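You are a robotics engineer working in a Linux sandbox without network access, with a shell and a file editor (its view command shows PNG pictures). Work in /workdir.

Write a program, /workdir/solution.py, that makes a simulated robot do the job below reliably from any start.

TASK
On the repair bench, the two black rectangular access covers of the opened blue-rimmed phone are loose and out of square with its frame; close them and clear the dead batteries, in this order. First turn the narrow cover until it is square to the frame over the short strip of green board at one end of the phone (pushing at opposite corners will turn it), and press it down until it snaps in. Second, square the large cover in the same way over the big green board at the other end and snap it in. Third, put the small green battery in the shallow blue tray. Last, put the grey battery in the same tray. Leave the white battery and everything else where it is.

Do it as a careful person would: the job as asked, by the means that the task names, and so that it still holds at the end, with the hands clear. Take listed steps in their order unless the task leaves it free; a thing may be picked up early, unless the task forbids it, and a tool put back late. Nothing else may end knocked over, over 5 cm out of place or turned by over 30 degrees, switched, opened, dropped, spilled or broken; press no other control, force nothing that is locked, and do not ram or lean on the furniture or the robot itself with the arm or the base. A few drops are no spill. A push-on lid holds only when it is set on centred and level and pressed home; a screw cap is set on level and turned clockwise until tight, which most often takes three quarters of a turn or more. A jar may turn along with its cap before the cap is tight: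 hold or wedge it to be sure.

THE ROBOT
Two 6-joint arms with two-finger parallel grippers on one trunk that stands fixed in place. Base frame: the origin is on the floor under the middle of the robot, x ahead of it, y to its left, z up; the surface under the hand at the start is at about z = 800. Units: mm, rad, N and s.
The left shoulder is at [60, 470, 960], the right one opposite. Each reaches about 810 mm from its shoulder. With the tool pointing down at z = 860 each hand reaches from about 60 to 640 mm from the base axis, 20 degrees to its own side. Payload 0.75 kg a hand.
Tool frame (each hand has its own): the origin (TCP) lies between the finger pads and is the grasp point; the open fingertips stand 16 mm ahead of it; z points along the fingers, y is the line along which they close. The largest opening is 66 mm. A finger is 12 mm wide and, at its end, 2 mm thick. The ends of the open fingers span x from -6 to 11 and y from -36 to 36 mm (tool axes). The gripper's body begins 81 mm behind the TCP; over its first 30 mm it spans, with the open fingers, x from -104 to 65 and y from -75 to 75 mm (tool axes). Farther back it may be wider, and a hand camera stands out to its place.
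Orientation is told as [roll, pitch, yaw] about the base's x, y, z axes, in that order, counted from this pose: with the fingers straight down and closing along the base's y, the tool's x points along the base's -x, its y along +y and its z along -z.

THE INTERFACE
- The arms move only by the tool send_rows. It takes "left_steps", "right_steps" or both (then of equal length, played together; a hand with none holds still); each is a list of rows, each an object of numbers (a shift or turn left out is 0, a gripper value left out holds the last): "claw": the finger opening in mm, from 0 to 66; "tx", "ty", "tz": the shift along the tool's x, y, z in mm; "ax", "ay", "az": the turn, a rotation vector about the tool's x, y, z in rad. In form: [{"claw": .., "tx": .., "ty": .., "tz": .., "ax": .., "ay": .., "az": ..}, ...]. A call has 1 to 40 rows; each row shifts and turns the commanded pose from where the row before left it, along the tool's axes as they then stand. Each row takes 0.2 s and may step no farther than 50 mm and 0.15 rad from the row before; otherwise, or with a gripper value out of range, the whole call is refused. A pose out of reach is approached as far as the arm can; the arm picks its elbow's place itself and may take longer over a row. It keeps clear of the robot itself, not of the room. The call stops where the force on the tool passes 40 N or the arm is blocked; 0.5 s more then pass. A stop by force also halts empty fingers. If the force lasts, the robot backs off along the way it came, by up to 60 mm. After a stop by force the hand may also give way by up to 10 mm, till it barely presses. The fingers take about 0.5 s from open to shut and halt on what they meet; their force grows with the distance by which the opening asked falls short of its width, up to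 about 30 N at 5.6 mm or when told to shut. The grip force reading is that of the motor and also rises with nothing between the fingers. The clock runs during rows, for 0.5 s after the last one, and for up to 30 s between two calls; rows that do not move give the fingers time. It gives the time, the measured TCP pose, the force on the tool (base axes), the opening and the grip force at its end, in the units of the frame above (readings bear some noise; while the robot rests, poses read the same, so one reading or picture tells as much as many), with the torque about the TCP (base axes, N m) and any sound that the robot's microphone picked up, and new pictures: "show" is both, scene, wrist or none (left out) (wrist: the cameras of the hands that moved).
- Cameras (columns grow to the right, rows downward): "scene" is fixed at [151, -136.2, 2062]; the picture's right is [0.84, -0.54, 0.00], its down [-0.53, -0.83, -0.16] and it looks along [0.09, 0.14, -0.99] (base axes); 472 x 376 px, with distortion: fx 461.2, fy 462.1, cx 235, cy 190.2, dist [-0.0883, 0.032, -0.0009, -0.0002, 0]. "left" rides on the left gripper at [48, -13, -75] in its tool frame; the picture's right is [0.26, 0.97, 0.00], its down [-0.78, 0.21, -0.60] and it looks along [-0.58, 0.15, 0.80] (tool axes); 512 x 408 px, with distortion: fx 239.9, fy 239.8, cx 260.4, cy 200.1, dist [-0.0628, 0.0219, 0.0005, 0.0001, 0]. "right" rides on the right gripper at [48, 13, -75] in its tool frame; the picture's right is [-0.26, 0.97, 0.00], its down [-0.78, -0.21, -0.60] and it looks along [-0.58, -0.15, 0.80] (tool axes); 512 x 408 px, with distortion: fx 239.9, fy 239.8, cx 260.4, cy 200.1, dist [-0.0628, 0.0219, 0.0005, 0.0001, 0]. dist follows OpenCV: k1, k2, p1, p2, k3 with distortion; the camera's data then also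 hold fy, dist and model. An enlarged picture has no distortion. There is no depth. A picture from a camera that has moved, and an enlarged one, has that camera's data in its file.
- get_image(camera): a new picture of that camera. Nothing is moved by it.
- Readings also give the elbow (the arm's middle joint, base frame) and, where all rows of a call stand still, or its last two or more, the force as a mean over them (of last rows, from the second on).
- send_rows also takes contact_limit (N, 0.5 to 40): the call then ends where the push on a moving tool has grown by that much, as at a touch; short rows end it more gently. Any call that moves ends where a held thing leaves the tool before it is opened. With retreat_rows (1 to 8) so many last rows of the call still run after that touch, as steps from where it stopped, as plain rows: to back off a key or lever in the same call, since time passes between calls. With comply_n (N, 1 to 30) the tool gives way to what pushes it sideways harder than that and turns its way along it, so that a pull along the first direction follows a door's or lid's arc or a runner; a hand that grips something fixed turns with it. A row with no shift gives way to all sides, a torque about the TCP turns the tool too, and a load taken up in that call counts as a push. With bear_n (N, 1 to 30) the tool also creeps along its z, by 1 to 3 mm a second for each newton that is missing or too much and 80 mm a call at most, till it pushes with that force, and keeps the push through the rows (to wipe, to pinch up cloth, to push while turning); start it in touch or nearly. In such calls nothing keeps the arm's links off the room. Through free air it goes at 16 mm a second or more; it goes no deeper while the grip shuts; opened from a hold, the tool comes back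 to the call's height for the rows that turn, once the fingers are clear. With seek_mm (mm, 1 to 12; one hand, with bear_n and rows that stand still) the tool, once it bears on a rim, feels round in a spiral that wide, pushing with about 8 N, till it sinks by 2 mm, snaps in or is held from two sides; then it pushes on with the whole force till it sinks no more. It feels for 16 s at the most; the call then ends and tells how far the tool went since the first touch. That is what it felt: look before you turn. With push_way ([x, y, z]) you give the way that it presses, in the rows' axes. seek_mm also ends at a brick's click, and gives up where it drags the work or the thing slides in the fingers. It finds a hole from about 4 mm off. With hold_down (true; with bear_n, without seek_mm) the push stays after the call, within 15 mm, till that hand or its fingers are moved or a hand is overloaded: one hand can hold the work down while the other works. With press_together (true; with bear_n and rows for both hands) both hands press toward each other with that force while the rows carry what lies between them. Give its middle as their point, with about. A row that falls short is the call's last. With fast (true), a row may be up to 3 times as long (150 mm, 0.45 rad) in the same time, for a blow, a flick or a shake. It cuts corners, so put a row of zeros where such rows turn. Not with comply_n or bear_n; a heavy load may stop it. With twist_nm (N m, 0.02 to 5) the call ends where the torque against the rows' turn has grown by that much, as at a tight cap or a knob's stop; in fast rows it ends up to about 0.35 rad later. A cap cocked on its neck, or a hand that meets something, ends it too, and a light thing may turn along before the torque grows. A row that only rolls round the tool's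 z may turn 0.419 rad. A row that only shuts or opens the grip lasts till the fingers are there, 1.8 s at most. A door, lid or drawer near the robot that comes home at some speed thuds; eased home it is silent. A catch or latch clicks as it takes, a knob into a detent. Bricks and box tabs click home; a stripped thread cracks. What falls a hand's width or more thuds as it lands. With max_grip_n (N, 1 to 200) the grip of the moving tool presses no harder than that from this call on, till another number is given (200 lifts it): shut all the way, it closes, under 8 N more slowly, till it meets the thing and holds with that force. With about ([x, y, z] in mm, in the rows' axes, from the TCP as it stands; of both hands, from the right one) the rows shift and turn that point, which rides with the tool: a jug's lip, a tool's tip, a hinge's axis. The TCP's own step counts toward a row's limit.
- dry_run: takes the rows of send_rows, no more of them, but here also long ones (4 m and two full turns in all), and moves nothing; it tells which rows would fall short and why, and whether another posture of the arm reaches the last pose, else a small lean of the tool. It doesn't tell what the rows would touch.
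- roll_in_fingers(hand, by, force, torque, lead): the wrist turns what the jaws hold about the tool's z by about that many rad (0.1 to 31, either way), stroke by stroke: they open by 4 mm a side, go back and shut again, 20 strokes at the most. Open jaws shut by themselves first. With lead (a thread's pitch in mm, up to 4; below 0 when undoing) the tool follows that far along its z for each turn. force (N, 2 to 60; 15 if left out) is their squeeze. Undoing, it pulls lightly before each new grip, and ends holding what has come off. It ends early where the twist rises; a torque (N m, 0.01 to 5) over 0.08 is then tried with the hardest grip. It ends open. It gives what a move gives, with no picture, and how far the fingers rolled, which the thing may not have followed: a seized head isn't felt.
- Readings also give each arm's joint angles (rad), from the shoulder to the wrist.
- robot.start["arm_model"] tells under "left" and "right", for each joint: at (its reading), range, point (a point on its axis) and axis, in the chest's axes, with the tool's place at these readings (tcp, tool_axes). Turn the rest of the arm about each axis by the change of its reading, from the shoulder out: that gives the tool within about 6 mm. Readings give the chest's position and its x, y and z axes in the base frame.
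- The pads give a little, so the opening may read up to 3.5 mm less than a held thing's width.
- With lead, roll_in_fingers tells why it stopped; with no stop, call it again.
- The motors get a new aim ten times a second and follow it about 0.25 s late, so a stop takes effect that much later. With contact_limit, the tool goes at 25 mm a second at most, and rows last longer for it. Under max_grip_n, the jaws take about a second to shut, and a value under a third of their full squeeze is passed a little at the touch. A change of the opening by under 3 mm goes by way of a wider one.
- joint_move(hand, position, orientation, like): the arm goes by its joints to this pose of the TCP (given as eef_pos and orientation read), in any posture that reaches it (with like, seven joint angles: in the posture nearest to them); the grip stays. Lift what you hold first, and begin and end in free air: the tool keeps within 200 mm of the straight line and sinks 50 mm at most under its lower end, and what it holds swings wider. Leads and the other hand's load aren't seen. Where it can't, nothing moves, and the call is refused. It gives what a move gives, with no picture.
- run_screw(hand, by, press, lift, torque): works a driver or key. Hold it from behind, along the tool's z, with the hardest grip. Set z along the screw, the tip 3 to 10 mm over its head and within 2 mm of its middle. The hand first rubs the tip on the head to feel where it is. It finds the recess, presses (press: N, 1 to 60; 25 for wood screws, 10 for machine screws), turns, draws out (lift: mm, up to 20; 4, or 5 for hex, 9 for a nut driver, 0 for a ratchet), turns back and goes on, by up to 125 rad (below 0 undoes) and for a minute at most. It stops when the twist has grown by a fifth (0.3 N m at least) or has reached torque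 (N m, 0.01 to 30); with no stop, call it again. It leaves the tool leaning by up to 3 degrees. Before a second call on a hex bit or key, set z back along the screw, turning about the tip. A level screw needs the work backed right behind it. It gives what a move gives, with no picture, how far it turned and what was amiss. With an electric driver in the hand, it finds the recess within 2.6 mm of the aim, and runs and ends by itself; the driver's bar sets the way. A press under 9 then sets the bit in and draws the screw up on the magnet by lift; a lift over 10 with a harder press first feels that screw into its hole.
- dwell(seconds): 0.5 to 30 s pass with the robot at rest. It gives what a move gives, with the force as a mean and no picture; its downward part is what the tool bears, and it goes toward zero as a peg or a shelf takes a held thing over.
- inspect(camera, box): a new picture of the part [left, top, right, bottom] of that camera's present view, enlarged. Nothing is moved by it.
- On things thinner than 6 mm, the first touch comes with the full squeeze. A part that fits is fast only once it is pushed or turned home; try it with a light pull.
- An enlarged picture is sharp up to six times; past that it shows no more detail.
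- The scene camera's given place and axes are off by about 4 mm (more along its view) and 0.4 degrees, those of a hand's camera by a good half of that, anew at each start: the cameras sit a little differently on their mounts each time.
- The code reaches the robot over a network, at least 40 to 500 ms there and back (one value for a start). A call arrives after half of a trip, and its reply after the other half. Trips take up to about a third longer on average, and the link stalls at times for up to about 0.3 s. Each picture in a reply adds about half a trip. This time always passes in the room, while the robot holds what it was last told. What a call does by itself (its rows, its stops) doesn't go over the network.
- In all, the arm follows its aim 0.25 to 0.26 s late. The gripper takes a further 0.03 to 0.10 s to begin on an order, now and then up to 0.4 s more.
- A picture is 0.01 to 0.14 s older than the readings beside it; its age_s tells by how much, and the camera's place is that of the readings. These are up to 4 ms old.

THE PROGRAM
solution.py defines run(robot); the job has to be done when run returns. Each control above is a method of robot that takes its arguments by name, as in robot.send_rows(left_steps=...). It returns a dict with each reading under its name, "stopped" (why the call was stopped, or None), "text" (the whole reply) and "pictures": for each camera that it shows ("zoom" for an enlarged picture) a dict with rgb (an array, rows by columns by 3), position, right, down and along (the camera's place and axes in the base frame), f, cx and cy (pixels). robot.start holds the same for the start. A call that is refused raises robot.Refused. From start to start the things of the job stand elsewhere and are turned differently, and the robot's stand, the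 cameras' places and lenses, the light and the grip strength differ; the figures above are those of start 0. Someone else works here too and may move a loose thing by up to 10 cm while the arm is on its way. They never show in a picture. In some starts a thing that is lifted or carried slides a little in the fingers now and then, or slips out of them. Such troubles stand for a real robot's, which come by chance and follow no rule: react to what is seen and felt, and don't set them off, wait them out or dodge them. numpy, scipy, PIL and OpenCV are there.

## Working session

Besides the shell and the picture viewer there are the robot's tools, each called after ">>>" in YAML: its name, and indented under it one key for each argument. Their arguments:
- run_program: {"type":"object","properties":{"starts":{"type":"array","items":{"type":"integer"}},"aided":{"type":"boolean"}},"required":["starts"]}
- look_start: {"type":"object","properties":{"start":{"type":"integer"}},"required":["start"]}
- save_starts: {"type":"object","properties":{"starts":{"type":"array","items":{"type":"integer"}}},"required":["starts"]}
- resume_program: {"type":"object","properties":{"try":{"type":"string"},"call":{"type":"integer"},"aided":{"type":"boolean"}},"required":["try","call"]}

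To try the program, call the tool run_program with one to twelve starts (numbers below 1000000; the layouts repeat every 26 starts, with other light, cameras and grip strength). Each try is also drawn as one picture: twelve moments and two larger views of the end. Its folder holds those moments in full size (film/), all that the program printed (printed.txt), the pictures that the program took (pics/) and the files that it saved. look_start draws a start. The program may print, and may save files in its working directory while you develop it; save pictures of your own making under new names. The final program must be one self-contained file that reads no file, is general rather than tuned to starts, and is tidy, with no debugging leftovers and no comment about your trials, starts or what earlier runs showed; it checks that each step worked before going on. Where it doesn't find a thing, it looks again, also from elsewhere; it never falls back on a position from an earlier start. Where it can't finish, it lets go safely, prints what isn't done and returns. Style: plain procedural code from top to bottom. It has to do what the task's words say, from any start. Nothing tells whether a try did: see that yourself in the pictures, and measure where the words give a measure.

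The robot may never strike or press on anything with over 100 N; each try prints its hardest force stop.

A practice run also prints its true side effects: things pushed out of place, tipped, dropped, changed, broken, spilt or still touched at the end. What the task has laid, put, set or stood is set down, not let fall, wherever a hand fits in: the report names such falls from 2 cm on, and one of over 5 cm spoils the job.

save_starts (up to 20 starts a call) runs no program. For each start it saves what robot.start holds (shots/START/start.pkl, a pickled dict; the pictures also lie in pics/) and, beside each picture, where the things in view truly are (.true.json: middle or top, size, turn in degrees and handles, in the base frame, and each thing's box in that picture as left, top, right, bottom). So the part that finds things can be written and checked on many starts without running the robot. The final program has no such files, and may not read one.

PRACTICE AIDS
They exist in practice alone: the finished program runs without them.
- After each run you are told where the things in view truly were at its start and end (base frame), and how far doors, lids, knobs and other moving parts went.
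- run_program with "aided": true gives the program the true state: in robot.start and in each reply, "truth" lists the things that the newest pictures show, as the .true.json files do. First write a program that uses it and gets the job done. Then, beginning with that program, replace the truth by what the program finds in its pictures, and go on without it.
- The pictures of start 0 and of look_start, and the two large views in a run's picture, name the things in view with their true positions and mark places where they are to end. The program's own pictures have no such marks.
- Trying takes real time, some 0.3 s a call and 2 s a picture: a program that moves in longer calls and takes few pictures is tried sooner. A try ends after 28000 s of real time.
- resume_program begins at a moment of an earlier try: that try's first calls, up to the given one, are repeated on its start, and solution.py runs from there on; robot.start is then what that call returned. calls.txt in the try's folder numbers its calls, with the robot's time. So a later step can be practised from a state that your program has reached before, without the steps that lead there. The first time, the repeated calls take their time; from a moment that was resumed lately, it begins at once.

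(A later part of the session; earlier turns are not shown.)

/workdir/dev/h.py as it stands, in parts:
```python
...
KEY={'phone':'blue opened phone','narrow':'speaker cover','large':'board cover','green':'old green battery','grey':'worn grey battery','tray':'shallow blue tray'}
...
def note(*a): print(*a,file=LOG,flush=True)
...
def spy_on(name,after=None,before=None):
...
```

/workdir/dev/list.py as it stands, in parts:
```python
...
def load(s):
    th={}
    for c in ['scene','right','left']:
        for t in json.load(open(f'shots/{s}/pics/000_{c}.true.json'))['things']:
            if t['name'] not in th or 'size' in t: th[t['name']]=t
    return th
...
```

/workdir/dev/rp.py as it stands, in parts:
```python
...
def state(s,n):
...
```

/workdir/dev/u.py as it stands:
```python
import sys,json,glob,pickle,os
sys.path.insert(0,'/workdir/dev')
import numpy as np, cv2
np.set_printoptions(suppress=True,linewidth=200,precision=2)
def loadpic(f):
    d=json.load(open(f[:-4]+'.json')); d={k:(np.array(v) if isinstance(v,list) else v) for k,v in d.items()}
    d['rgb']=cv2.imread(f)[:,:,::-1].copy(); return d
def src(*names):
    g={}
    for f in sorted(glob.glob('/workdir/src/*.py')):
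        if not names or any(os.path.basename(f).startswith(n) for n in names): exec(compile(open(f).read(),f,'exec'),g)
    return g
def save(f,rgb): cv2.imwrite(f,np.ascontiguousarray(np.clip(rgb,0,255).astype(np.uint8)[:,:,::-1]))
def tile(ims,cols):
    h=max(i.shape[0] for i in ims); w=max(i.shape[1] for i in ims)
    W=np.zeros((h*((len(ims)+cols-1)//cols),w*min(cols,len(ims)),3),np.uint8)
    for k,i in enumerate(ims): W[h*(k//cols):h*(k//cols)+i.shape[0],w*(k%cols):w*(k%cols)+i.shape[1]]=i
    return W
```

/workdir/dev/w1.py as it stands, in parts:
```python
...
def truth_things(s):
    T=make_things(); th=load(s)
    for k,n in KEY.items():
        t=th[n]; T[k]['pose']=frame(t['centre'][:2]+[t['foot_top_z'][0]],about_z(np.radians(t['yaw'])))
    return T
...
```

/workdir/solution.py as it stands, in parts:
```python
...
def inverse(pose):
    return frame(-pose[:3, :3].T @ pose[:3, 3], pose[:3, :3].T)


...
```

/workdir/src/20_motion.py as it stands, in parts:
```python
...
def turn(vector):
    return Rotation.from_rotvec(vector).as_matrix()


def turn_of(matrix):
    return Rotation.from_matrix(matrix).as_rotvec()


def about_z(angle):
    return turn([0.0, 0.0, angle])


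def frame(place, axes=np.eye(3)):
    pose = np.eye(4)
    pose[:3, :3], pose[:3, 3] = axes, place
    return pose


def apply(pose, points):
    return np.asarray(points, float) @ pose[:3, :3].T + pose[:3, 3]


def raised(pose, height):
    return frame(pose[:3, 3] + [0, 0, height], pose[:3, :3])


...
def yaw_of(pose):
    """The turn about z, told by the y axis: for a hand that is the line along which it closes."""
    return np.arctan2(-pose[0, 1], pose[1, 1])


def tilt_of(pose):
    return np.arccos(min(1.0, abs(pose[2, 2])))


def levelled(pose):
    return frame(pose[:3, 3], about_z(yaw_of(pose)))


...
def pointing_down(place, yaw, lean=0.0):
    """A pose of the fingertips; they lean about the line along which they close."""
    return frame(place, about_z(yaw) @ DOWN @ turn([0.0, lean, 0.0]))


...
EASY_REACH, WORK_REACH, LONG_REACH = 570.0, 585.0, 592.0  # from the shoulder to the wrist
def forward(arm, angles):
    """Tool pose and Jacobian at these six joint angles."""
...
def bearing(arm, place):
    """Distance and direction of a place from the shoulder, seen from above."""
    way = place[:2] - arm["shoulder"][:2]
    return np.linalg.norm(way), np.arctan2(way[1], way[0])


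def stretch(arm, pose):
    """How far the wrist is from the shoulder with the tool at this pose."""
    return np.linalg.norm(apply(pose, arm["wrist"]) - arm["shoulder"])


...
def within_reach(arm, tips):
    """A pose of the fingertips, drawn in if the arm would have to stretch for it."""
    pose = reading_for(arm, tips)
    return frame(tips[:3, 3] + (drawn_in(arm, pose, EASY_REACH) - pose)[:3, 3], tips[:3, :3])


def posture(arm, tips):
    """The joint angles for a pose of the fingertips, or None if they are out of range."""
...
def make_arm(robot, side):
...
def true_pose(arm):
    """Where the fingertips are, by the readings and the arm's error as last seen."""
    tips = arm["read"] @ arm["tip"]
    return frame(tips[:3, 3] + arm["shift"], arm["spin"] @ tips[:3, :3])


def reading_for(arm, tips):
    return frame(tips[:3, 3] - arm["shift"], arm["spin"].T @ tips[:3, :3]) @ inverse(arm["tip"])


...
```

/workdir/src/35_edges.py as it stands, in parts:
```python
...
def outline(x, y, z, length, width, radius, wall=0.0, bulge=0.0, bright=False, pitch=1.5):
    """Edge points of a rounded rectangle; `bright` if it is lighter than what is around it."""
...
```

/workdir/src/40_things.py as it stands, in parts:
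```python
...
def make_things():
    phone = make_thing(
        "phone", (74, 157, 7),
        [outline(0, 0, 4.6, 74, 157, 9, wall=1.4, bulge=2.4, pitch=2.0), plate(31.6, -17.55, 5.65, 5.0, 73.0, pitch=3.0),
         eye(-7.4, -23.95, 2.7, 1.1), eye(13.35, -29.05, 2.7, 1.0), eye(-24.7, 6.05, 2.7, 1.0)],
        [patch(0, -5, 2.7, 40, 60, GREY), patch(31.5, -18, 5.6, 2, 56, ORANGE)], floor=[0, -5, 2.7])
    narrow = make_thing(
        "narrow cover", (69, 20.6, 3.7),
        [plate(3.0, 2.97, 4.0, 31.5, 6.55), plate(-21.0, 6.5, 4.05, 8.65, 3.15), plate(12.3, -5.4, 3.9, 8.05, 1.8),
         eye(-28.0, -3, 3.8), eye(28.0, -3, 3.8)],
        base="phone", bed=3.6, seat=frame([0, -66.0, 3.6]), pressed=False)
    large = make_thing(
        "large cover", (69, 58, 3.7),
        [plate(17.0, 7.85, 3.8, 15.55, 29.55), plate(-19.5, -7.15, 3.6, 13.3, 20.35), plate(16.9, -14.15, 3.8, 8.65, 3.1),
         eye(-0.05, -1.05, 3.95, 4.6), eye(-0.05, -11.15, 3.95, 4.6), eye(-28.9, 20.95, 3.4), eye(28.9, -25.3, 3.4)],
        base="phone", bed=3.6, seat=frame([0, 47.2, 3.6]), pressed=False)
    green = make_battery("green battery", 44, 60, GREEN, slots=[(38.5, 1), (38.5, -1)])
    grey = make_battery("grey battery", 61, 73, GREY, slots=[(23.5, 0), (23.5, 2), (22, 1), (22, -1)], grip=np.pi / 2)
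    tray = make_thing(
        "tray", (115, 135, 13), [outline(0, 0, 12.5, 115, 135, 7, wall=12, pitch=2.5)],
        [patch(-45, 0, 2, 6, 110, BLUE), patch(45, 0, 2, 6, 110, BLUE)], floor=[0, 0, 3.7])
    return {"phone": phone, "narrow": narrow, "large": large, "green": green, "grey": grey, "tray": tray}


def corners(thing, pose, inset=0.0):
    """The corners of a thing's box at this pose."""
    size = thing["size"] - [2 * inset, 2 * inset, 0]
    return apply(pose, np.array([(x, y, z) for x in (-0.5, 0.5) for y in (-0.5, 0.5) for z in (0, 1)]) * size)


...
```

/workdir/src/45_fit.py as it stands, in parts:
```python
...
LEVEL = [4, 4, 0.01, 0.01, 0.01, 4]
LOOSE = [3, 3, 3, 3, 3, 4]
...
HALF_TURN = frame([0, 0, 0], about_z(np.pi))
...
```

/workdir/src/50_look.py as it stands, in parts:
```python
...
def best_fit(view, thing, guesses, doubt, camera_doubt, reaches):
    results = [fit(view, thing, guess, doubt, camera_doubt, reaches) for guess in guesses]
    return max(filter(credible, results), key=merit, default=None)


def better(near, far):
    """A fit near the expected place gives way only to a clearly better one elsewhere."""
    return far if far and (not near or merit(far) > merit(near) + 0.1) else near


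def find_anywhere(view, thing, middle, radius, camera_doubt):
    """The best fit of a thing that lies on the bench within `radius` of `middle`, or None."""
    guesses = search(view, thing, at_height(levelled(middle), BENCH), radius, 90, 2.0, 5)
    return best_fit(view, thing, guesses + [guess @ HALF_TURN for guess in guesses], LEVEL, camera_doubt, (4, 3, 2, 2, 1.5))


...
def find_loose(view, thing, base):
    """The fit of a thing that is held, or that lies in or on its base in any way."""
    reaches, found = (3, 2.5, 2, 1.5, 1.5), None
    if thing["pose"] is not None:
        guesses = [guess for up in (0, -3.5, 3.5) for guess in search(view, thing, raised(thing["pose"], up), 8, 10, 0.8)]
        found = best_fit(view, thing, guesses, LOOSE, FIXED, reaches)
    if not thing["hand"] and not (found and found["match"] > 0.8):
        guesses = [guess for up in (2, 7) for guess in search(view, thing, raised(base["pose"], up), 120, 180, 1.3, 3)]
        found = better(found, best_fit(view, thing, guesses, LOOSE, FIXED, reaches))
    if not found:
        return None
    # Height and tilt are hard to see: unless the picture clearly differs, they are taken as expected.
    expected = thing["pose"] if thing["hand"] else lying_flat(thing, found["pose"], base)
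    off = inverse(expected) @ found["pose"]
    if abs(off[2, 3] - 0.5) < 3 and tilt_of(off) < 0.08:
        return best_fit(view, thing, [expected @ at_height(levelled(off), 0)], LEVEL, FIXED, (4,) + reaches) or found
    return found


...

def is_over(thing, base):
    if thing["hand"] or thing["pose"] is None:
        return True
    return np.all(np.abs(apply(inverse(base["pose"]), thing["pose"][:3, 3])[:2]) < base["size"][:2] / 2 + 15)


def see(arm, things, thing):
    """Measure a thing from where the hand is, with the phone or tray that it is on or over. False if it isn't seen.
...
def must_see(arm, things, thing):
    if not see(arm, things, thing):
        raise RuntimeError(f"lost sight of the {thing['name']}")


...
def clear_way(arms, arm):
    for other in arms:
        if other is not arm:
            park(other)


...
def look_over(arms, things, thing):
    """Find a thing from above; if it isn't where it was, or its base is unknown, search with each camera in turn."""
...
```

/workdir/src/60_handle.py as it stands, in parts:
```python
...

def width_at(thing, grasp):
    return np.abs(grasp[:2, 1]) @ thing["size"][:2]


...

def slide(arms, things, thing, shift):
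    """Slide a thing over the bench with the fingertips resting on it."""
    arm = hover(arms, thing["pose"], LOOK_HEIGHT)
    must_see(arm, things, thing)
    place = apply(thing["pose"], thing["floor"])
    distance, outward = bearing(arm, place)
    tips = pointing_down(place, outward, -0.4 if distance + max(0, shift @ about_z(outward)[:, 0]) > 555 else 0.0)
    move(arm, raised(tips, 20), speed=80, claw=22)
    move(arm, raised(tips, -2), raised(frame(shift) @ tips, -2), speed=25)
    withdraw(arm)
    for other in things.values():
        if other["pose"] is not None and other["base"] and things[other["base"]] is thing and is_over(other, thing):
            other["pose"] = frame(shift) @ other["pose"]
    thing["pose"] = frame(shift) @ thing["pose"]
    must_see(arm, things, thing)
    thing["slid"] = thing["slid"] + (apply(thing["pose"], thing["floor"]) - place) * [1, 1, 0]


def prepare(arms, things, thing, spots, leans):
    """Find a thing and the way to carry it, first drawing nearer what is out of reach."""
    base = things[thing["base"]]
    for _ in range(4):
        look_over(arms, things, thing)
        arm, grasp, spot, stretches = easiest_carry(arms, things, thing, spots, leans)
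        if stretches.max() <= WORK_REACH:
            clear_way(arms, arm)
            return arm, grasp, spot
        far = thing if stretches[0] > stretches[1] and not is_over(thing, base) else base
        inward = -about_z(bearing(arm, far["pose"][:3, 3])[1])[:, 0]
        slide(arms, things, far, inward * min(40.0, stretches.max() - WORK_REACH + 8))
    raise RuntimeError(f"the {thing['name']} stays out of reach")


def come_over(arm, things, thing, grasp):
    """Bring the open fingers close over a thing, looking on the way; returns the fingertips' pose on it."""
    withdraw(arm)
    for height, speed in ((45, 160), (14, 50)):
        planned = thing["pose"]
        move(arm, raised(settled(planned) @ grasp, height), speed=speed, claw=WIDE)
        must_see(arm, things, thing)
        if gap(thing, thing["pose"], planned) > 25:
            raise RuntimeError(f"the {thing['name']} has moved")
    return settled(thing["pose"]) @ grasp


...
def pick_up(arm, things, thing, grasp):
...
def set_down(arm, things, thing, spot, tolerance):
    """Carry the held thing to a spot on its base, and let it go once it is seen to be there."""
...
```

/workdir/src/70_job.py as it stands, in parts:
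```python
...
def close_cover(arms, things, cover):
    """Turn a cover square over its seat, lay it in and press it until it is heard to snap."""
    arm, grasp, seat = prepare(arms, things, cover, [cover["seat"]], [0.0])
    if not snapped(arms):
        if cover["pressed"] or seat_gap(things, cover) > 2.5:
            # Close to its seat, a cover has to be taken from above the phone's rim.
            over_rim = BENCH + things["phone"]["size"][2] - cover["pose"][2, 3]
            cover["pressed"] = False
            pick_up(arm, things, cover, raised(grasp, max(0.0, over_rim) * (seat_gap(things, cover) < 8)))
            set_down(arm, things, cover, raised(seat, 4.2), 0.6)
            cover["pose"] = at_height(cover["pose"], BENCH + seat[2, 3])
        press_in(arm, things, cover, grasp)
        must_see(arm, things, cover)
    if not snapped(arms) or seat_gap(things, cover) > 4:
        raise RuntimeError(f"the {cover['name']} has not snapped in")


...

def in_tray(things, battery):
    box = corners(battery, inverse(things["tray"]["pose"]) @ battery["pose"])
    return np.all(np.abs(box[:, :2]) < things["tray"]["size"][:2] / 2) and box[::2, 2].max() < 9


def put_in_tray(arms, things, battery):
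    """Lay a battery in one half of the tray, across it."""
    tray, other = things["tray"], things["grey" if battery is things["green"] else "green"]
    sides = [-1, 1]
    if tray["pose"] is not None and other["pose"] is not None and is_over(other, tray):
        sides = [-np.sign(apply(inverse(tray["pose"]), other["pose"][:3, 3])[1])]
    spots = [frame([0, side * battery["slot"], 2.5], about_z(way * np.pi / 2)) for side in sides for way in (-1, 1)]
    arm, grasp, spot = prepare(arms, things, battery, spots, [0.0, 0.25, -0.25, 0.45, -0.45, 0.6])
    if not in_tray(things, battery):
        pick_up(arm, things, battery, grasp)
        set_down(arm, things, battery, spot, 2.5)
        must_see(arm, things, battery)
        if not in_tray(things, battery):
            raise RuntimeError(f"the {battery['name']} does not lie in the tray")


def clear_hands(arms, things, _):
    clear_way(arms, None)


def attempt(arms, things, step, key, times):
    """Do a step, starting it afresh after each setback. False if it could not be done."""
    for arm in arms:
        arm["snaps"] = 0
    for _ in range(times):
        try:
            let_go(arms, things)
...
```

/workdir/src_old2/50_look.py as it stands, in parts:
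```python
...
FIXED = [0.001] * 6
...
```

View /workdir/dev/m.png

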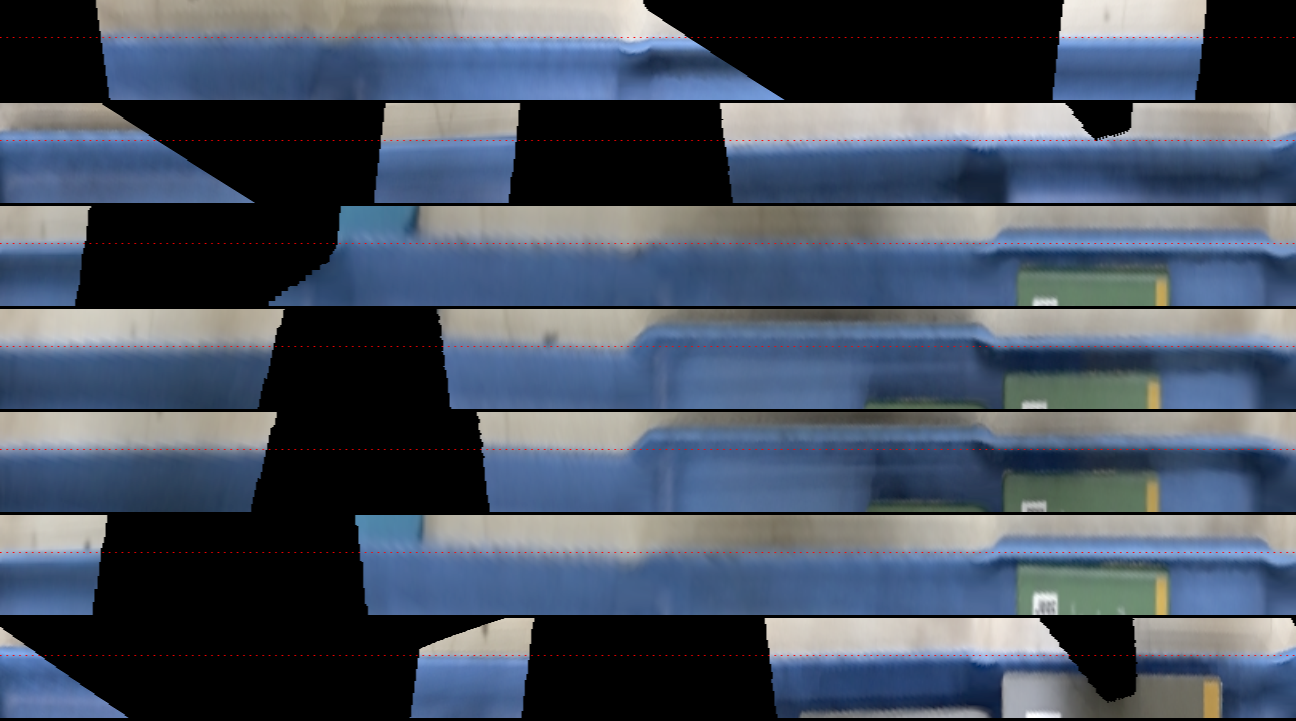

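```bash
cd /workdir && cat > dev/w12.py <<'E'
from rp import *
g=see.__globals__; old=g['best_fit']; L=[]
def bf(view,thing,guesses,doubt,cd,re):
    g['GLARE']=GL if thing['name']=='tray' else 0.25
    r=old(view,thing,guesses,doubt,cd,re)
    if r: L.append((thing['name'],doubt is LOOSE,r))
    return r
g['best_fit']=bf
V=['208:96','210:102','210:104','210:106','210:117','210:119','210:177','208:92','208:90','208:111','208:113','208:130','208:132']
for GL in (0.25,0.01):
  for ins,z,wall,bul in ((0,12.5,12,0),(0.5,12.5,12,0),(0,12,11,1),(0,12,8,1),(0.5,12,9,1),(0,11.5,9,1.5)):
    o=[];m=[];e=[]
    for a in V:
        s,n=a.split(':'); arm,T,t=state(s,int(n)); arm['spin']=turn(turn_of(arm['spin'])); L.clear()
        T['tray']['model']=outline(0,0,z,115-2*ins,135-2*ins,7,wall=wall,bulge=bul,pitch=2.5); see(arm,T,t)
        lo=[r for nm,l,r in L if l and nm==t['name']][-1]; o.append(lo['pose'][2,3]-(true_pose(arm)[2,3]-1.2 if a in('208:92','208:90','208:111','208:113') else 803.7)); m.append([r for nm,l,r in L if nm=='tray'][-1]['match']); e.append(arm['shift'][2])
    print(GL,(ins,z,wall,bul),np.round(o,1),'%.3f'%np.mean(m),np.round(e,1))
E
python3 dev/w12.py | sed 's/  */ /g'
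```

```text
0.25 (0, 12.5, 12, 0) [0. 1.3 3.8 3.2 0.8 4. 0.8 1.1 1. 0. 0. 4.5 0.4] 0.946 [-3.2 4. 4.3 4.7 3.7 4. 3.1 -2.5 -2.6 -0.9 -1. -1. -0.4]
0.25 (0.5, 12.5, 12, 0) [-0.2 0.2 2.9 2.1 -0.3 3.1 -0.4 1.1 1. 0. 0. 3.5 -0.4] 0.951 [-3.4 2.8 3.3 3.8 2.5 3. 1.9 -3.1 -3.4 -1.7 -1.8 -2. -1.2]
0.25 (0, 12, 11, 1) [-0.2 1. 3.7 3.1 0.6 3.9 0.5 1.1 1. 0. 0.1 4.3 0.2] 0.950 [-3.4 3.7 4.2 4.6 3.5 3.8 2.9 -2.5 -2.7 -1.1 -1.2 -1.2 -0.6]
0.25 (0, 12, 8, 1) [-0.2 1. 3.6 2.7 0.7 3.7 0.6 1.1 1. 0. 0.1 4.3 0.2] 0.952 [-3.4 3.7 4.1 4.5 3.6 3.7 2.9 -2.5 -2.7 -1.1 -1.2 -1.2 -0.6]
0.25 (0.5, 12, 9, 1) [-0.5 -0.1 2.7 2. -0.5 2.9 -0.6 1.1 1. 0. 0. 3.2 -0.6] 0.951 [-3.6 2.5 3.1 3.7 2.3 2.7 1.7 -3.1 -3.5 -1.9 -2. -2.3 -1.4]
0.25 (0, 11.5, 9, 1.5) [-0.5 0.7 3.4 2.5 0.3 3.5 0.2 1.1 1. 0. 0.1 4. -0.1] 0.950 [-3.7 3.3 3.8 4.3 3.1 3.5 2.6 -2.7 -3.1 -1.1 -1.6 -1.6 -0.9]
0.01 (0, 12.5, 12, 0) [0. 1.3 3.8 2.8 0.9 4. 0.8 1.1 1. 0. 0.1 4.6 0.4] 0.947 [-3.2 4. 4.3 4.6 3.8 4. 3.2 -2.5 -2.6 -0.9 -1. -0.9 -0.4]
0.01 (0.5, 12.5, 12, 0) [-0.2 0.2 2.9 2. -0.3 3.1 -0.4 1.1 1. 0. 0. 3.6 -0.4] 0.952 [-3.4 2.8 3.3 3.8 2.5 3. 1.8 -3.1 -3.4 -1.7 -1.8 -2. -1.2]
0.01 (0, 12, 11, 1) [-0.2 1. 3.7 2.7 0.6 3.9 0.5 1.1 1. 0. 0.1 4.3 0.2] 0.948 [-3.4 3.7 4.2 4.5 3.5 3.9 2.9 -2.5 -2.7 -1.1 -1.2 -1.2 -0.6]
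0.01 (0, 12, 8, 1) [-0.2 1. 3.6 2.6 0.6 3.7 0.5 1.1 1. 0. 0.1 4.3 0.2] 0.950 [-3.4 3.7 4.1 4.4 3.6 3.7 2.9 -2.5 -2.7 -1.1 -1.2 -1.2 -0.6]
0.01 (0.5, 12, 9, 1) [-0.5 -0.1 2.7 1.9 -0.5 2.8 -0.7 1.1 1. 0. 0. 3.3 -0.6] 0.951 [-3.6 2.5 3.1 3.6 2.3 2.7 1.7 -3.1 -3.5 -1.9 -2. -2.3 -1.4]
0.01 (0, 11.5, 9, 1.5) [-0.5 0.7 3.3 2.5 0.3 3.5 0.2 1.1 1. 0. 0.1 4. -0.1] 0.950 [-3.7 3.3 3.8 4.2 3.1 3.5 2.6 -2.7 -3. -1.1 -1.6 -1.6 -0.9]
```

```bash
cd /workdir && python3 - <<'E'
def sub(f,a,b):
    s=open(f).read(); assert s.count(a)==1,(f,a,s.count(a)); open(f,'w').write(s.replace(a,b))
sub('src/40_things.py','outline(0, 0, 12.5, 115, 135, 7, wall=12, pitch=2.5)','outline(0, 0, 12, 114, 134, 7, wall=9, bulge=1, pitch=2.5)')
s=open('src/60_handle.py').read()
a=s.index('def width_at('); b=s.index('def slide(')
s=s[:a]+'''def grip_width(thing):
    return np.abs(about_z(thing["grip"])[:, 1]) @ thing["size"]


def in_the_way(things, thing):
    """The neighbour of a thing that an open finger would come down on, if there is one."""
    out = grip_width(thing) / 2 + 4
    fingers = apply(thing["pose"] @ frame([0, 0, 0], about_z(thing["grip"])), [(x, y, 0) for x in (-6, 6) for y in (-out, out)])
    for other in things.values():
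        if other is not thing and "seat" not in other and other["pose"] is not None and not is_over(thing, other, 0):
            if np.all(np.abs(apply(inverse(other["pose"]), fingers)) < other["size"] * [0.5, 0.5, 1] + [5, 5, -1], axis=1).any():
                return other
    return None


def easiest_carry(arms, things, thing, spots, leans):
    """The best arm, grasp (in the thing's frame) and spot (in its base's), and the arm's stretch at both ends."""
    base, plans = things[thing["base"]], []
    for arm, yaw, lean, spot in itertools.product(arms, (0, np.pi), leans, spots):
        grasp = pointing_down([0, 0, 0.5 + 4.7 * abs(np.sin(lean))], thing["grip"] + yaw, lean)
        ends = [levelled(thing["pose"]) @ grasp, base["pose"] @ spot @ grasp]
        postures = [posture(arm, within_reach(arm, end)) for end in ends]
        if all(angles is not None for angles in postures):
            stretches = np.array([stretch(arm, reading_for(arm, end)) for end in ends])
            cost = 3 * abs(lean) + (lean < 0) + 0.3 * abs(postures[0][5] - postures[1][5]) + max(0, stretches.max() - 555) / 8
            plans.append((cost + 50 * (stretches.max() > WORK_REACH), arm, grasp, spot, stretches))
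    if not plans:
        raise RuntimeError(f"no way to take the {thing['name']}")
    return min(plans, key=lambda plan: plan[0])[1:]


'''+s[b:]
s=s.replace('width_at(thing, grasp)','grip_width(thing)')
a=s.index('def prepare('); b=s.index('def come_over(')
s=s[:a]+'''def prepare(arms, things, thing, spots, leans):
    """Find a thing and the way to carry it, first sliding it clear of a neighbour and drawing nearer what is out of reach."""
    base = things[thing["base"]]
    for _ in range(4):
        neighbour = in_the_way(things, thing)
        arm, grasp, spot, stretches = easiest_carry(arms, things, thing, spots, leans)
        if neighbour:
            away = (thing["pose"] - neighbour["pose"])[:3, 3] * [1, 1, 0]
            slide(arms, things, thing, 25 * away / np.linalg.norm(away))
        elif stretches.max() > WORK_REACH:
            far = thing if stretches[0] > stretches[1] and not is_over(thing, base) else base
            inward = -about_z(bearing(arm, far["pose"][:3, 3])[1])[:, 0]
            slide(arms, things, far, inward * min(40.0, stretches.max() - WORK_REACH + 8))
        else:
            clear_way(arms, arm)
            return arm, grasp, spot
        look_over(arms, things, thing)
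    raise RuntimeError(f"cannot get at the {thing['name']}")


'''+s[b:]
open('src/60_handle.py','w').write(s)
sub('src/50_look.py','def is_over(thing, base):','def is_over(thing, base, margin=15.0):')
sub('src/50_look.py','base["size"][:2] / 2 + 15)','base["size"][:2] / 2 + margin)')
s=open('src/70_job.py').read()
s=s.replace('''    arm, grasp, seat = prepare(arms, things, cover, [cover["seat"]], [0.0])
''','''    look_over(arms, things, cover)
    arm, grasp, seat = prepare(arms, things, cover, [cover["seat"]], [0.0])
''')
a=s.index('def in_tray('); b=s.index('def clear_hands(')
s=s[:a]+'''def in_tray(things, battery):
    box = corners(battery, inverse(things["tray"]["pose"]) @ battery["pose"])
    return np.all(np.abs(box[:, :2]) < things["tray"]["size"][:2] / 2) and box[::2, 2].max() < 12.5


def tray_spots(things, battery):
    """The places for a battery at the ends of the tray: those beside the other battery, or else those on it."""
    spots = [frame([0, side * y, battery["bed"]], about_z(quarters * np.pi / 2)) for side in (-1, 1) for y, quarters in battery["slots"]]
    other = things["grey" if battery is things["green"] else "green"]
    if other["pose"] is None or not is_over(other, things["tray"], 0):
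        return spots
    taken = corners(other, inverse(things["tray"]["pose"]) @ other["pose"])[:, 1]
    spans = [corners(battery, spot)[:, 1] for spot in spots]
    room = [max(taken.min() - span.max(), span.min() - taken.max()) for span in spans]
    if max(room) > 2:
        return [spot for spot, free in zip(spots, room) if free > 2]
    return [raised(spot, other["size"][2]) for spot, free in zip(spots, room) if free > max(room) - 6]


def put_in_tray(arms, things, battery):
    look_over(arms, things, battery)
    if not in_tray(things, battery):
        arm, grasp, spot = prepare(arms, things, battery, tray_spots(things, battery), [0.0, 0.25, -0.25, 0.45, -0.45, 0.6])
        pick_up(arm, things, battery, grasp)
        set_down(arm, things, battery, spot, 1.8)
        must_see(arm, things, battery)
        if not in_tray(things, battery):
            raise RuntimeError(f"the {battery['name']} does not lie in the tray")


'''+s[b:]
open('src/70_job.py','w').write(s)
E
cat > dev/k3.py <<'E'
from w1 import *
globals().update(src())
class R: pass
r=R(); r.start=pickle.load(open('shots/0/start.pkl','rb')); A=[make_arm(r,s) for s in ('right','left')]
for s in range(26):
    T=truth_things(s); o=f'{s:2d}'
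    for k in ('narrow','large','green','grey'):
        t=T[k]; nb=in_the_way(T,t)
        arm,g,spot,st=easiest_carry(A,T,t,[t['seat']] if 'seat' in t else tray_spots(T,t),[0.0] if 'seat' in t else [0.0, 0.25, -0.25, 0.45, -0.45, 0.6])
        o+=f" | {arm['side'][0]} {st[0]:.0f} {st[1]:.0f}"+('' if 'seat' in t else f" l{np.arcsin(-(about_z(-yaw_of(g))@g[:3,:3])[0,2]):.2f} y{spot[1,3]:.0f}")+(' NB '+nb['name'] if nb else '')+(' FAR' if st.max()>WORK_REACH else '')
        t['pose']=T[t['base']]['pose']@spot
    print(o)
E
python3 dev/k3.py
```

```text
 0 | r 426 416 | r 482 491 | l 539 542 l-0.00 y-38 | l 365 542 l0.25 y24
 1 | r 532 527 | r 584 566 | l 512 554 l-0.00 y-38 | l 457 555 l0.25 y24
 2 | r 518 519 | r 509 525 | l 433 513 l-0.00 y-38 | l 386 549 l-0.00 y24
 3 | r 540 554 | r 477 473 | l 547 551 l-0.00 y-38 | l 354 557 l0.25 y24
 4 | r 527 522 | r 576 559 | l 518 534 l-0.00 y38 | l 404 533 l0.25 y-22
 5 | r 515 530 | r 422 420 | l 517 552 l-0.00 y38 | l 459 554 l0.25 y-24
 6 | r 464 467 | r 468 453 | l 440 526 l0.25 y38 | l 466 541 l0.45 y-24
 7 | r 541 555 | r 446 458 | l 413 485 l-0.00 y38 | l 368 537 l-0.00 y-24
 8 | r 470 485 | r 373 373 | r 472 555 l0.45 y-38 | l 376 547 l0.60 y22
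 9 | r 472 453 | r 571 564 | l 549 436 l-0.00 y-38 | l 367 471 l-0.00 y22
10 | r 484 494 | r 426 420 | l 494 522 l-0.00 y-38 | l 369 557 l-0.00 y22
11 | r 603 612 FAR | r 542 559 | l 467 550 l0.25 y-38 | l 469 535 l0.45 y22
12 | r 446 432 | r 549 534 | r 530 548 l0.60 y-38 | l 341 553 l0.45 y22
13 | r 506 517 | r 448 466 | l 481 486 l-0.00 y-38 | l 351 539 l-0.00 y22
14 | r 423 404 | r 524 515 | l 501 454 l-0.00 y-38 | l 412 513 l-0.00 y22
15 | r 517 498 | r 622 609 FAR | l 543 483 l0.45 y-38 | l 498 502 l-0.00 y24
16 | r 457 470 | r 385 403 | l 527 514 l-0.00 y38 | l 333 555 l-0.00 y-22
17 | r 452 437 | r 528 526 | l 518 548 l0.25 y38 | l 396 530 l0.25 y-22
18 | r 485 487 | r 497 482 | l 462 549 l-0.00 y38 | l 294 504 l-0.00 y-22
19 | r 510 498 | r 614 598 FAR | l 516 498 l-0.00 y-38 | l 335 552 l-0.00 y22
20 | r 504 493 | r 596 579 FAR | l 515 537 l-0.00 y38 | l 419 484 l-0.00 y-22
21 | r 468 472 | r 454 470 | l 540 554 l-0.00 y-38 | l 295 535 l0.45 y22
22 | r 478 460 | r 568 568 | l 453 529 l0.25 y-38 | l 377 540 l0.45 y24
23 | r 496 480 | r 576 580 | l 562 540 l0.45 y38 | l 408 560 l0.60 y-24
24 | r 539 555 | r 439 444 | l 427 552 l-0.00 y38 | l 287 501 l-0.00 y-24
25 | r 492 489 | r 514 528 | l 512 548 l-0.00 y38 | l 468 548 l0.25 y-24
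```

```bash
cd /workdir && python3 - <<'E'
def sub(f,a,b):
    s=open(f).read(); assert s.count(a)==1,(f,a,s.count(a)); open(f,'w').write(s.replace(a,b))
sub('src/50_look.py','''def find_anywhere(''','''def both_ways(guesses):
    return guesses + [guess @ HALF_TURN for guess in guesses]


def find_anywhere(''')
sub('src/50_look.py','guesses + [guess @ HALF_TURN for guess in guesses], LEVEL','both_ways(guesses), LEVEL')
sub('src/50_look.py','''        found = better(found, best_fit(view, thing, guesses, LOOSE, FIXED, reaches))''','''        found = better(found, best_fit(view, thing, both_ways(guesses), LOOSE, FIXED, (6, 4) + reaches))''')
E
cat > dev/drop.py <<'E'

# practice only: let things fall on the way, to exercise the recovery
_send=send; _sd=set_down; DR={}
def set_down(arm,things,thing,spot,tol):
    DR[thing['name']]=DR.get(thing['name'],0)+1
    if DR[thing['name']]<=DROPS.get(thing['name'],0): G['drop']=(things,thing)
    return _sd(arm,things,thing,spot,tol)
def send(arm,path,claw=None,**o):
    if G.get('drop'):
        things,thing=G.pop('drop'); rng=np.random.default_rng(int(G['robot'].t*10)); base=things[thing['base']]
        if 'seat' in thing: k=rng.integers(1,len(path)+1)
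        else:
            d=np.array([(np.abs(apply(inverse(base['pose']),forward(arm,a)[0][:3,3])[:2])-base['size'][:2]/2).max() for a in path])
            k=np.abs(d-rng.uniform(-25,40)).argmin()+1
        _send(arm,path[:k]+[path[k-1]]*2); _send(arm,[path[k-1]]*2,min(66,arm['width']+6)); _send(arm,[path[k-1]]*3,0)
        raise RuntimeError('test drop')
    return _send(arm,path,claw,**o)
def truth_note(r,arm,things,thing):
    tr={t['name']:t for t in G['robot'].last.get('truth',[])}
    key=[k for k in things if things[k] is thing][0]
    if KEY[key] in tr and thing['pose'] is not None and (tr[KEY[key]].get('tilt',0)>1 or tilt_of(thing['pose'])>0.03):
        t=tr[KEY[key]]; note('      true',t['centre'],t['yaw'],'tilt',t['tilt'],'| est',apply(thing['pose'],[0,0,thing['size'][2]/2]).round(),round(np.degrees(yaw_of(thing['pose']))),round(np.degrees(tilt_of(thing['pose']))))
spy_on('see',truth_note)
E
cat > dev/d1.py <<'E'
DROPS={'green battery':1,'grey battery':1}
def close_cover(*a): pass
E
cat dev/drop.py dev/d1.py > dev/x.py; dev/mk dev/x.py
```

```text
(no output)
```

>>> run_program:
  starts: [8,12,23]
  aided: true

```text
start 8: the program ran to its end; ended at 342 s after 145 calls; force stops 0; side effects: none; picture: runs/022_start8/film.png
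truly, at the start (base frame, mm): blue opened phone middle [362.0, -185.0, 804.0], turned 127.0 degrees; old green battery middle [336.0, -41.0, 802.0], turned 118.0 degrees; shallow blue tray middle [470.0, 10.0, 806.0], turned -90.0 degrees; worn grey battery middle [305.0, 64.0, 802.0], turned -2.0 degrees; board cover middle [309.0, -204.0, 809.0], turned -167.0 degrees; speaker cover middle [401.0, -155.0, 806.0], turned 92.0 degrees; new white battery middle [600.0, -320.0, 806.0], turned -90.0 degrees; long tweezers middle [639.0, -203.0, 807.0], turned -88.0 degrees; full glue tube middle [648.0, -255.0, 812.0], turned -90.0 degrees; brass precision screwdriver middle [635.0, -179.0, 809.0], turned -94.0 degrees; work board middle [665.0, -150.0, 802.0], turned -90.0 degrees; replacement display middle [640.0, -415.0, 801.0], turned -90.0 degrees; blue back cover middle [645.0, 0.0, 805.0], turned -93.0 degrees; silver phone middle [640.0, -505.0, 804.0], turned -87.0 degrees; orange opening pick middle [749.0, -207.0, 804.0], turned -70.0 degrees
truly, at the end (base frame, mm): blue opened phone middle [362.0, -185.0, 804.0], turned 127.0 degrees; old green battery middle [454.0, 47.0, 806.0], turned 176.0 degrees; shallow blue tray middle [496.0, 48.0, 806.0], turned -93.0 degrees; worn grey battery middle [516.0, 45.0, 806.0], turned -94.0 degrees; red probe lead middle [498.0, 509.0, 802.0]; black probe lead middle [526.0, 510.0, 802.0]; board cover middle [309.0, -204.0, 809.0], turned -167.0 degrees; speaker cover middle [401.0, -155.0, 806.0], turned 92.0 degrees; new white battery middle [604.0, -314.0, 806.0], turned -93.0 degrees; replacement display middle [640.0, -415.0, 801.0], turned -90.0 degrees; silver phone middle [640.0, -505.0, 804.0],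 turned -87.0 degrees; board brush middle [620.0, 255.0, 807.0], turned -90.0 degrees; full glue tube middle [655.0, -252.0, 812.0], turned -93.0 degrees; blue cleaning cloth middle [644.0, -618.0, 801.0]; long tweezers middle [649.0, -199.0, 807.0], turned -91.0 degrees
truly, parts that move: tool drawer slides from 0 (shut) to 340 (open) mm: 0 at the start, 0 to 0 on the way, 0 at the end
Setback: test drop.
Setback: the right hand cannot reach [455.  43. 804.].
Setback: test drop.
All done.

start 12: the program ran to its end; ended at 158 s after 69 calls; force stops 0; side effects: none; picture: runs/022_start12/film.png
truly, at the start (base frame, mm): blue opened phone middle [451.0, -182.0, 804.0], turned -29.0 degrees; old green battery middle [365.0, 16.0, 802.0], turned 121.0 degrees; shallow blue tray middle [499.0, 17.0, 806.0], turned 1.0 degrees; worn grey battery middle [388.0, 193.0, 802.0], turned 69.0 degrees; speaker cover middle [428.0, -225.0, 806.0], turned -63.0 degrees; board cover middle [492.0, -143.0, 809.0], turned 37.0 degrees; long tweezers middle [689.0, -203.0, 807.0], turned -88.0 degrees; board brush middle [670.0, 255.0, 807.0], turned -90.0 degrees; brass precision screwdriver middle [685.0, -179.0, 809.0], turned -94.0 degrees; blue back cover middle [695.0, 0.0, 805.0], turned -93.0 degrees; new white battery middle [650.0, -320.0, 806.0], turned -90.0 degrees
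truly, at the end (base frame, mm): blue opened phone middle [451.0, -182.0, 804.0], turned -29.0 degrees; old green battery middle [492.0, -19.0, 806.0], turned 93.0 degrees; shallow blue tray middle [503.0, 15.0, 806.0], turned 0.0 degrees; worn grey battery middle [500.0, 37.0, 809.0], turned -179.0 degrees; speaker cover middle [428.0, -225.0, 806.0], turned -63.0 degrees; red probe lead middle [548.0, 509.0, 802.0]; board cover middle [492.0, -143.0, 809.0], turned 37.0 degrees; new white battery middle [650.0, -320.0, 806.0], turned -90.0 degrees; replacement display middle [690.0, -415.0, 801.0], turned -90.0 degrees; silver phone middle [690.0, -505.0, 804.0], turned -87.0 degrees
truly, parts that move: tool drawer slides from 0 (shut) to 340 (open) mm: 0 at the start, 0 to 0 on the way, 0 at the end
Setback: test drop.
Setback: test drop.
All done.

start 23: the program ran to its end; ended at 294 s after 126 calls; force stops 0; side effects: none; picture: runs/022_start23/film.png
truly, at the start (base frame, mm): blue opened phone middle [474.0, -135.0, 804.0], turned -77.0 degrees; old green battery middle [381.0, -8.0, 802.0], turned 20.0 degrees; shallow blue tray middle [519.0, 39.0, 806.0], turned 4.0 degrees; worn grey battery middle [492.0, 205.0, 802.0], turned 91.0 degrees; speaker cover middle [426.0, -146.0, 806.0], turned -112.0 degrees; board cover middle [530.0, -139.0, 809.0], turned -12.0 degrees; long tweezers middle [689.0, -153.0, 807.0], turned -88.0 degrees; new white battery middle [650.0, -270.0, 806.0], turned -90.0 degrees; brass precision screwdriver middle [685.0, -129.0, 809.0], turned -94.0 degrees; full glue tube middle [698.0, -205.0, 812.0], turned -90.0 degrees
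truly, at the end (base frame, mm): blue opened phone middle [474.0, -135.0, 804.0], turned -77.0 degrees; old green battery middle [523.0, 65.0, 806.0], turned -84.0 degrees; shallow blue tray middle [525.0, 22.0, 806.0], turned 6.0 degrees; worn grey battery middle [527.0, 0.0, 806.0], turned 6.0 degrees; speaker cover middle [426.0, -146.0, 806.0], turned -112.0 degrees; tool drawer middle [487.0, 461.0, 669.0], slid to 0.0 (shut 0.0, open 340.0); board cover middle [530.0, -139.0, 809.0], turned -12.0 degrees; new white battery middle [650.0, -270.0, 806.0], turned -90.0 degrees; silver phone middle [690.0, -455.0, 804.0], turned -87.0 degrees; replacement display middle [690.0, -365.0, 801.0], turned -90.0 degrees; board brush middle [670.0, 305.0, 807.0], turned -90.0 degrees
truly, parts that move: tool drawer slides from 0 (shut) to 340 (open) mm: 0 at the start, 0 to 0 on the way, 0 at the end
Setback: test drop.
Setback: the left hand was stopped: stopped in row 6 (left hand): the held thing left the tool; the commanded pose is now the measured one.
Setback: test drop.
All done.
```

```bash
cd /workdir && dev/lg 8 | cut -c1-135 | sed 's/ err \[.*//' | tail -n +5
```

```text
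 5 r z859.8 green 0.98/1.00/0.08 [334.5 -43.5 800 0 -0 115.5]
plan right [0 25.8 180 ] [38.5 -90 ] [467 553]
 7 r z844.1 green 1.00/1.00/0.13 [333.7 -39.6 800 0 -0 116.1]
 9 r z814.6 green 1.00/1.00/0.13 [334.6 -40.1 800 0 -0 116 ]
 arrive x4 [-0.3 -1.7 1.5] z802.5
!! SETBACK 19 test drop
== green battery 21 t 58.7
 23 r z857.9 tray 0.92/0.64/0.03 green 0.83/1.00/0.10 rel [-31.4 71.1 12.7 11.9 -11.4 -145.9] base [470.6 5.1 88.6]
 true [398.0, -22.0, 814.0] -56.0 tilt 18 | est [398 -25 815] -55 16
plan right [0 25.8 0 ] [38.5 90 ] [543 552]
 25 r z855.1 tray 0.95/0.60/0.04 green 0.89/1.00/0.14 rel [-32.1 71 12.3 15.6 -10.6 -146.3] base [469.5 7.3 88.6]
 true [398.0, -22.0, 814.0] -56.0 tilt 18 | est [397 -23 815] -55 19
 27 r z824.9 tray 0.99/0.43/0.06 green 0.90/1.00/0.14 rel [-32.1 71.1 11.2 15.7 -10.8 -146.2] base [470.1 7.4 88.5]
 true [398.0, -22.0, 814.0] -56.0 tilt 18 | est [397 -23 813] -55 19
 arrive x4 [0.1 0.4 -2.1] z813.6
 37 r H z816.2 tray 0.98/0.34/0.04 green 0.87/0.84/0.07 rel [-8 41.8 16 0.8 -0.4 92.2] base [474.9 13.6 86.8]
 true [430.0, 12.0, 819.0] -179.0 tilt 2 | est [433 8 818] 179 1
 39 r H z820.8 tray 1.00/0.43/0.03 green 0.95/0.85/0.08 rel [0.5 38.6 20.6 0.6 -0.2 90.5] base [474.3 13.9 86.7]
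 true [433.0, 21.0, 824.0] 179.0 tilt 2 | est [436 17 823] 177 1
 arrive x8 [0.5 1 2 ] z803.9
 48 r H z807.2 tray 0.95/0.40/0.03 green 0.90/0.84/0.08 rel [-4.5 42.6 7 -0.1 0.1 89.5] base [479.1 19.2 87.5]
 true [434.0, 21.0, 809.0] 179.0 tilt 3 | est [436 17 809] 177 0
 arrive x8 [1.6 0.2 3.2] z803.9
 57 r H z806.5 tray 0.96/0.39/0.03 green 0.90/0.84/0.08 rel [-6.7 43.6 6.3 -0.3 0.2 90.2] base [486.3 25.5 87.1]
 true [439.0, 25.0, 809.0] 179.0 tilt 3 | est [442 21 809] 177 0
 59 r H z811.9 tray 0.97/0.42/0.04 green 0.90/0.84/0.07 rel [-3.9 39.7 11.7 0.9 -0.4 89.6] base [487 25.7 87.1]
 true [445.0, 28.0, 815.0] 179.0 tilt 2 | est [447 24 814] 177 1
 arrive x8 [0.6 0.2 2.2] z803.9
 68 r H z806.4 tray 0.97/0.40/0.03 green 0.91/0.84/0.08 rel [-5.5 41.2 6.2 -0.1 -0.1 91.4] base [490.7 30.5 85.8]
 true [447.0, 32.0, 809.0] 179.0 tilt 3 | est [449 28 808] 177 0
 arrive x8 [0.1 -0.4 2.4] z803.9
 77 r H z806.3 tray 0.85/0.41/0.04 green 0.84/0.85/0.08 rel [-11.1 40.4 6.1 -0.1 -0.1 90.4] base [493.6 40.8 85.2]
 true [450.0, 37.0, 809.0] 177.0 tilt 3 | est [452 33 808] 176 0
 79 r H z811.9 tray 0.99/0.41/0.02 green 0.88/0.85/0.08 rel [-2.7 39.5 11.7 0.5 -0.4 89.5] base [493.2 40.7 85.2]
 true [452.0, 45.0, 815.0] 176.0 tilt 2 | est [454 41 814] 175 1
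!! SETBACK 79 the right hand cannot reach [455 43 804]
== green battery 83 t 197.4
 86 l z861.6 (any tray -) tray - rel [-1.7 39.5 3 -0 0 89.5] base [493.2 40.7 85.2]
 88 l z931.4 tray 0.94/0.82/0.07 green 0.99/1.00/0.05 rel [-1.6 41.2 7.9 1.6 -2.3 88.8] base [486.1 42.1 85 ]
 true [452.0, 46.0, 806.0] 176.0 tilt 0 | est [445 44 810] 174 3
== grey battery 88 t 211.4
 90 l z858.9 grey 0.99/1.00/0.05 [302.1 68.1 800 -0 0 -3.2]
plan left [0 25.8 -90 ] [-23.5 180 ] [557 559]
 92 l z850.3 grey 0.99/1.00/0.01 [300.7 70.6 800 -0 0 -3.3]
 94 l z817.5 grey 0.93/1.00/0.05 [301.6 70.6 800 -0 0 -2.9]
 arrive x4 [0.6 0.2 1 ] z802.5
!! SETBACK 104 test drop
== grey battery 107 t 251.2
 109 l z853.1 tray 0.90/0.62/0.03 grey 0.69/1.00/0.03 rel [-7.1 58.4 13 -0 0 -147.9] base [493.9 44.8 84.1]
 true [437.0, 41.0, 814.0] -62.0 tilt 5 | est [435 44 815] -64 0
plan left [0 34.4 -90 ] [-23.5 180 ] [554 540]
 111 l z864.7 tray 0.92/0.60/0.07 grey 0.69/1.00/0.01 rel [-8.7 54.3 13 0 -0 -148.7] base [492.7 58.5 86.3]
 true [437.0, 41.0, 814.0] -62.0 tilt 5 | est [438 53 815] -62 0
 113 l z828.7 tray 0.87/0.47/0.08 grey 0.82/1.00/0.07 rel [-8.7 56.5 10.5 -2.4 2.3 -148.3] base [493.9 58.2 86.3]
 true [437.0, 41.0, 814.0] -62.0 tilt 5 | est [437 53 813] -62 3
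 arrive x4 [-0.5 -1.5 -0.2] z813.6
 122 l H z818.8 tray 0.87/0.57/0.08 grey 0.76/0.88/0.06 rel [-0.7 -22.3 15.3 -6.2 3 179.6] base [493.3 59.3 87.3]
 true [514.0, 45.0, 818.0] -93.0 tilt 7 | est [516 57 818] -93 7
 arrive x8 [0.4 -1.6 1.8] z807.2
 131 l H z809.3 tray 0.93/0.55/0.08 grey 0.91/0.88/0.06 rel [-3.3 -20.7 5.7 -0.9 -0.7 179.6] base [496.3 61 87.7]
 true [512.0, 42.0, 809.0] -94.0 tilt 2 | est [517 57 808] -93 1
 arrive x8 [0.6 0.2 1.5] z807.2
 140 l H z808.8 tray 0.94/0.65/0.05 grey 0.89/0.88/0.06 rel [-0.6 -22.2 5.3 0 -0.2 -179.7] base [498.5 61.9 87.6]
 144 l z860.1 tray 0.87/0.78/0.08 grey 0.84/1.00/0.04 rel [-0.7 -21.4 3.7 0 -0 179.4] base [498 61.3 86.8]
END calls 145 t 342.0 cpu 22
```

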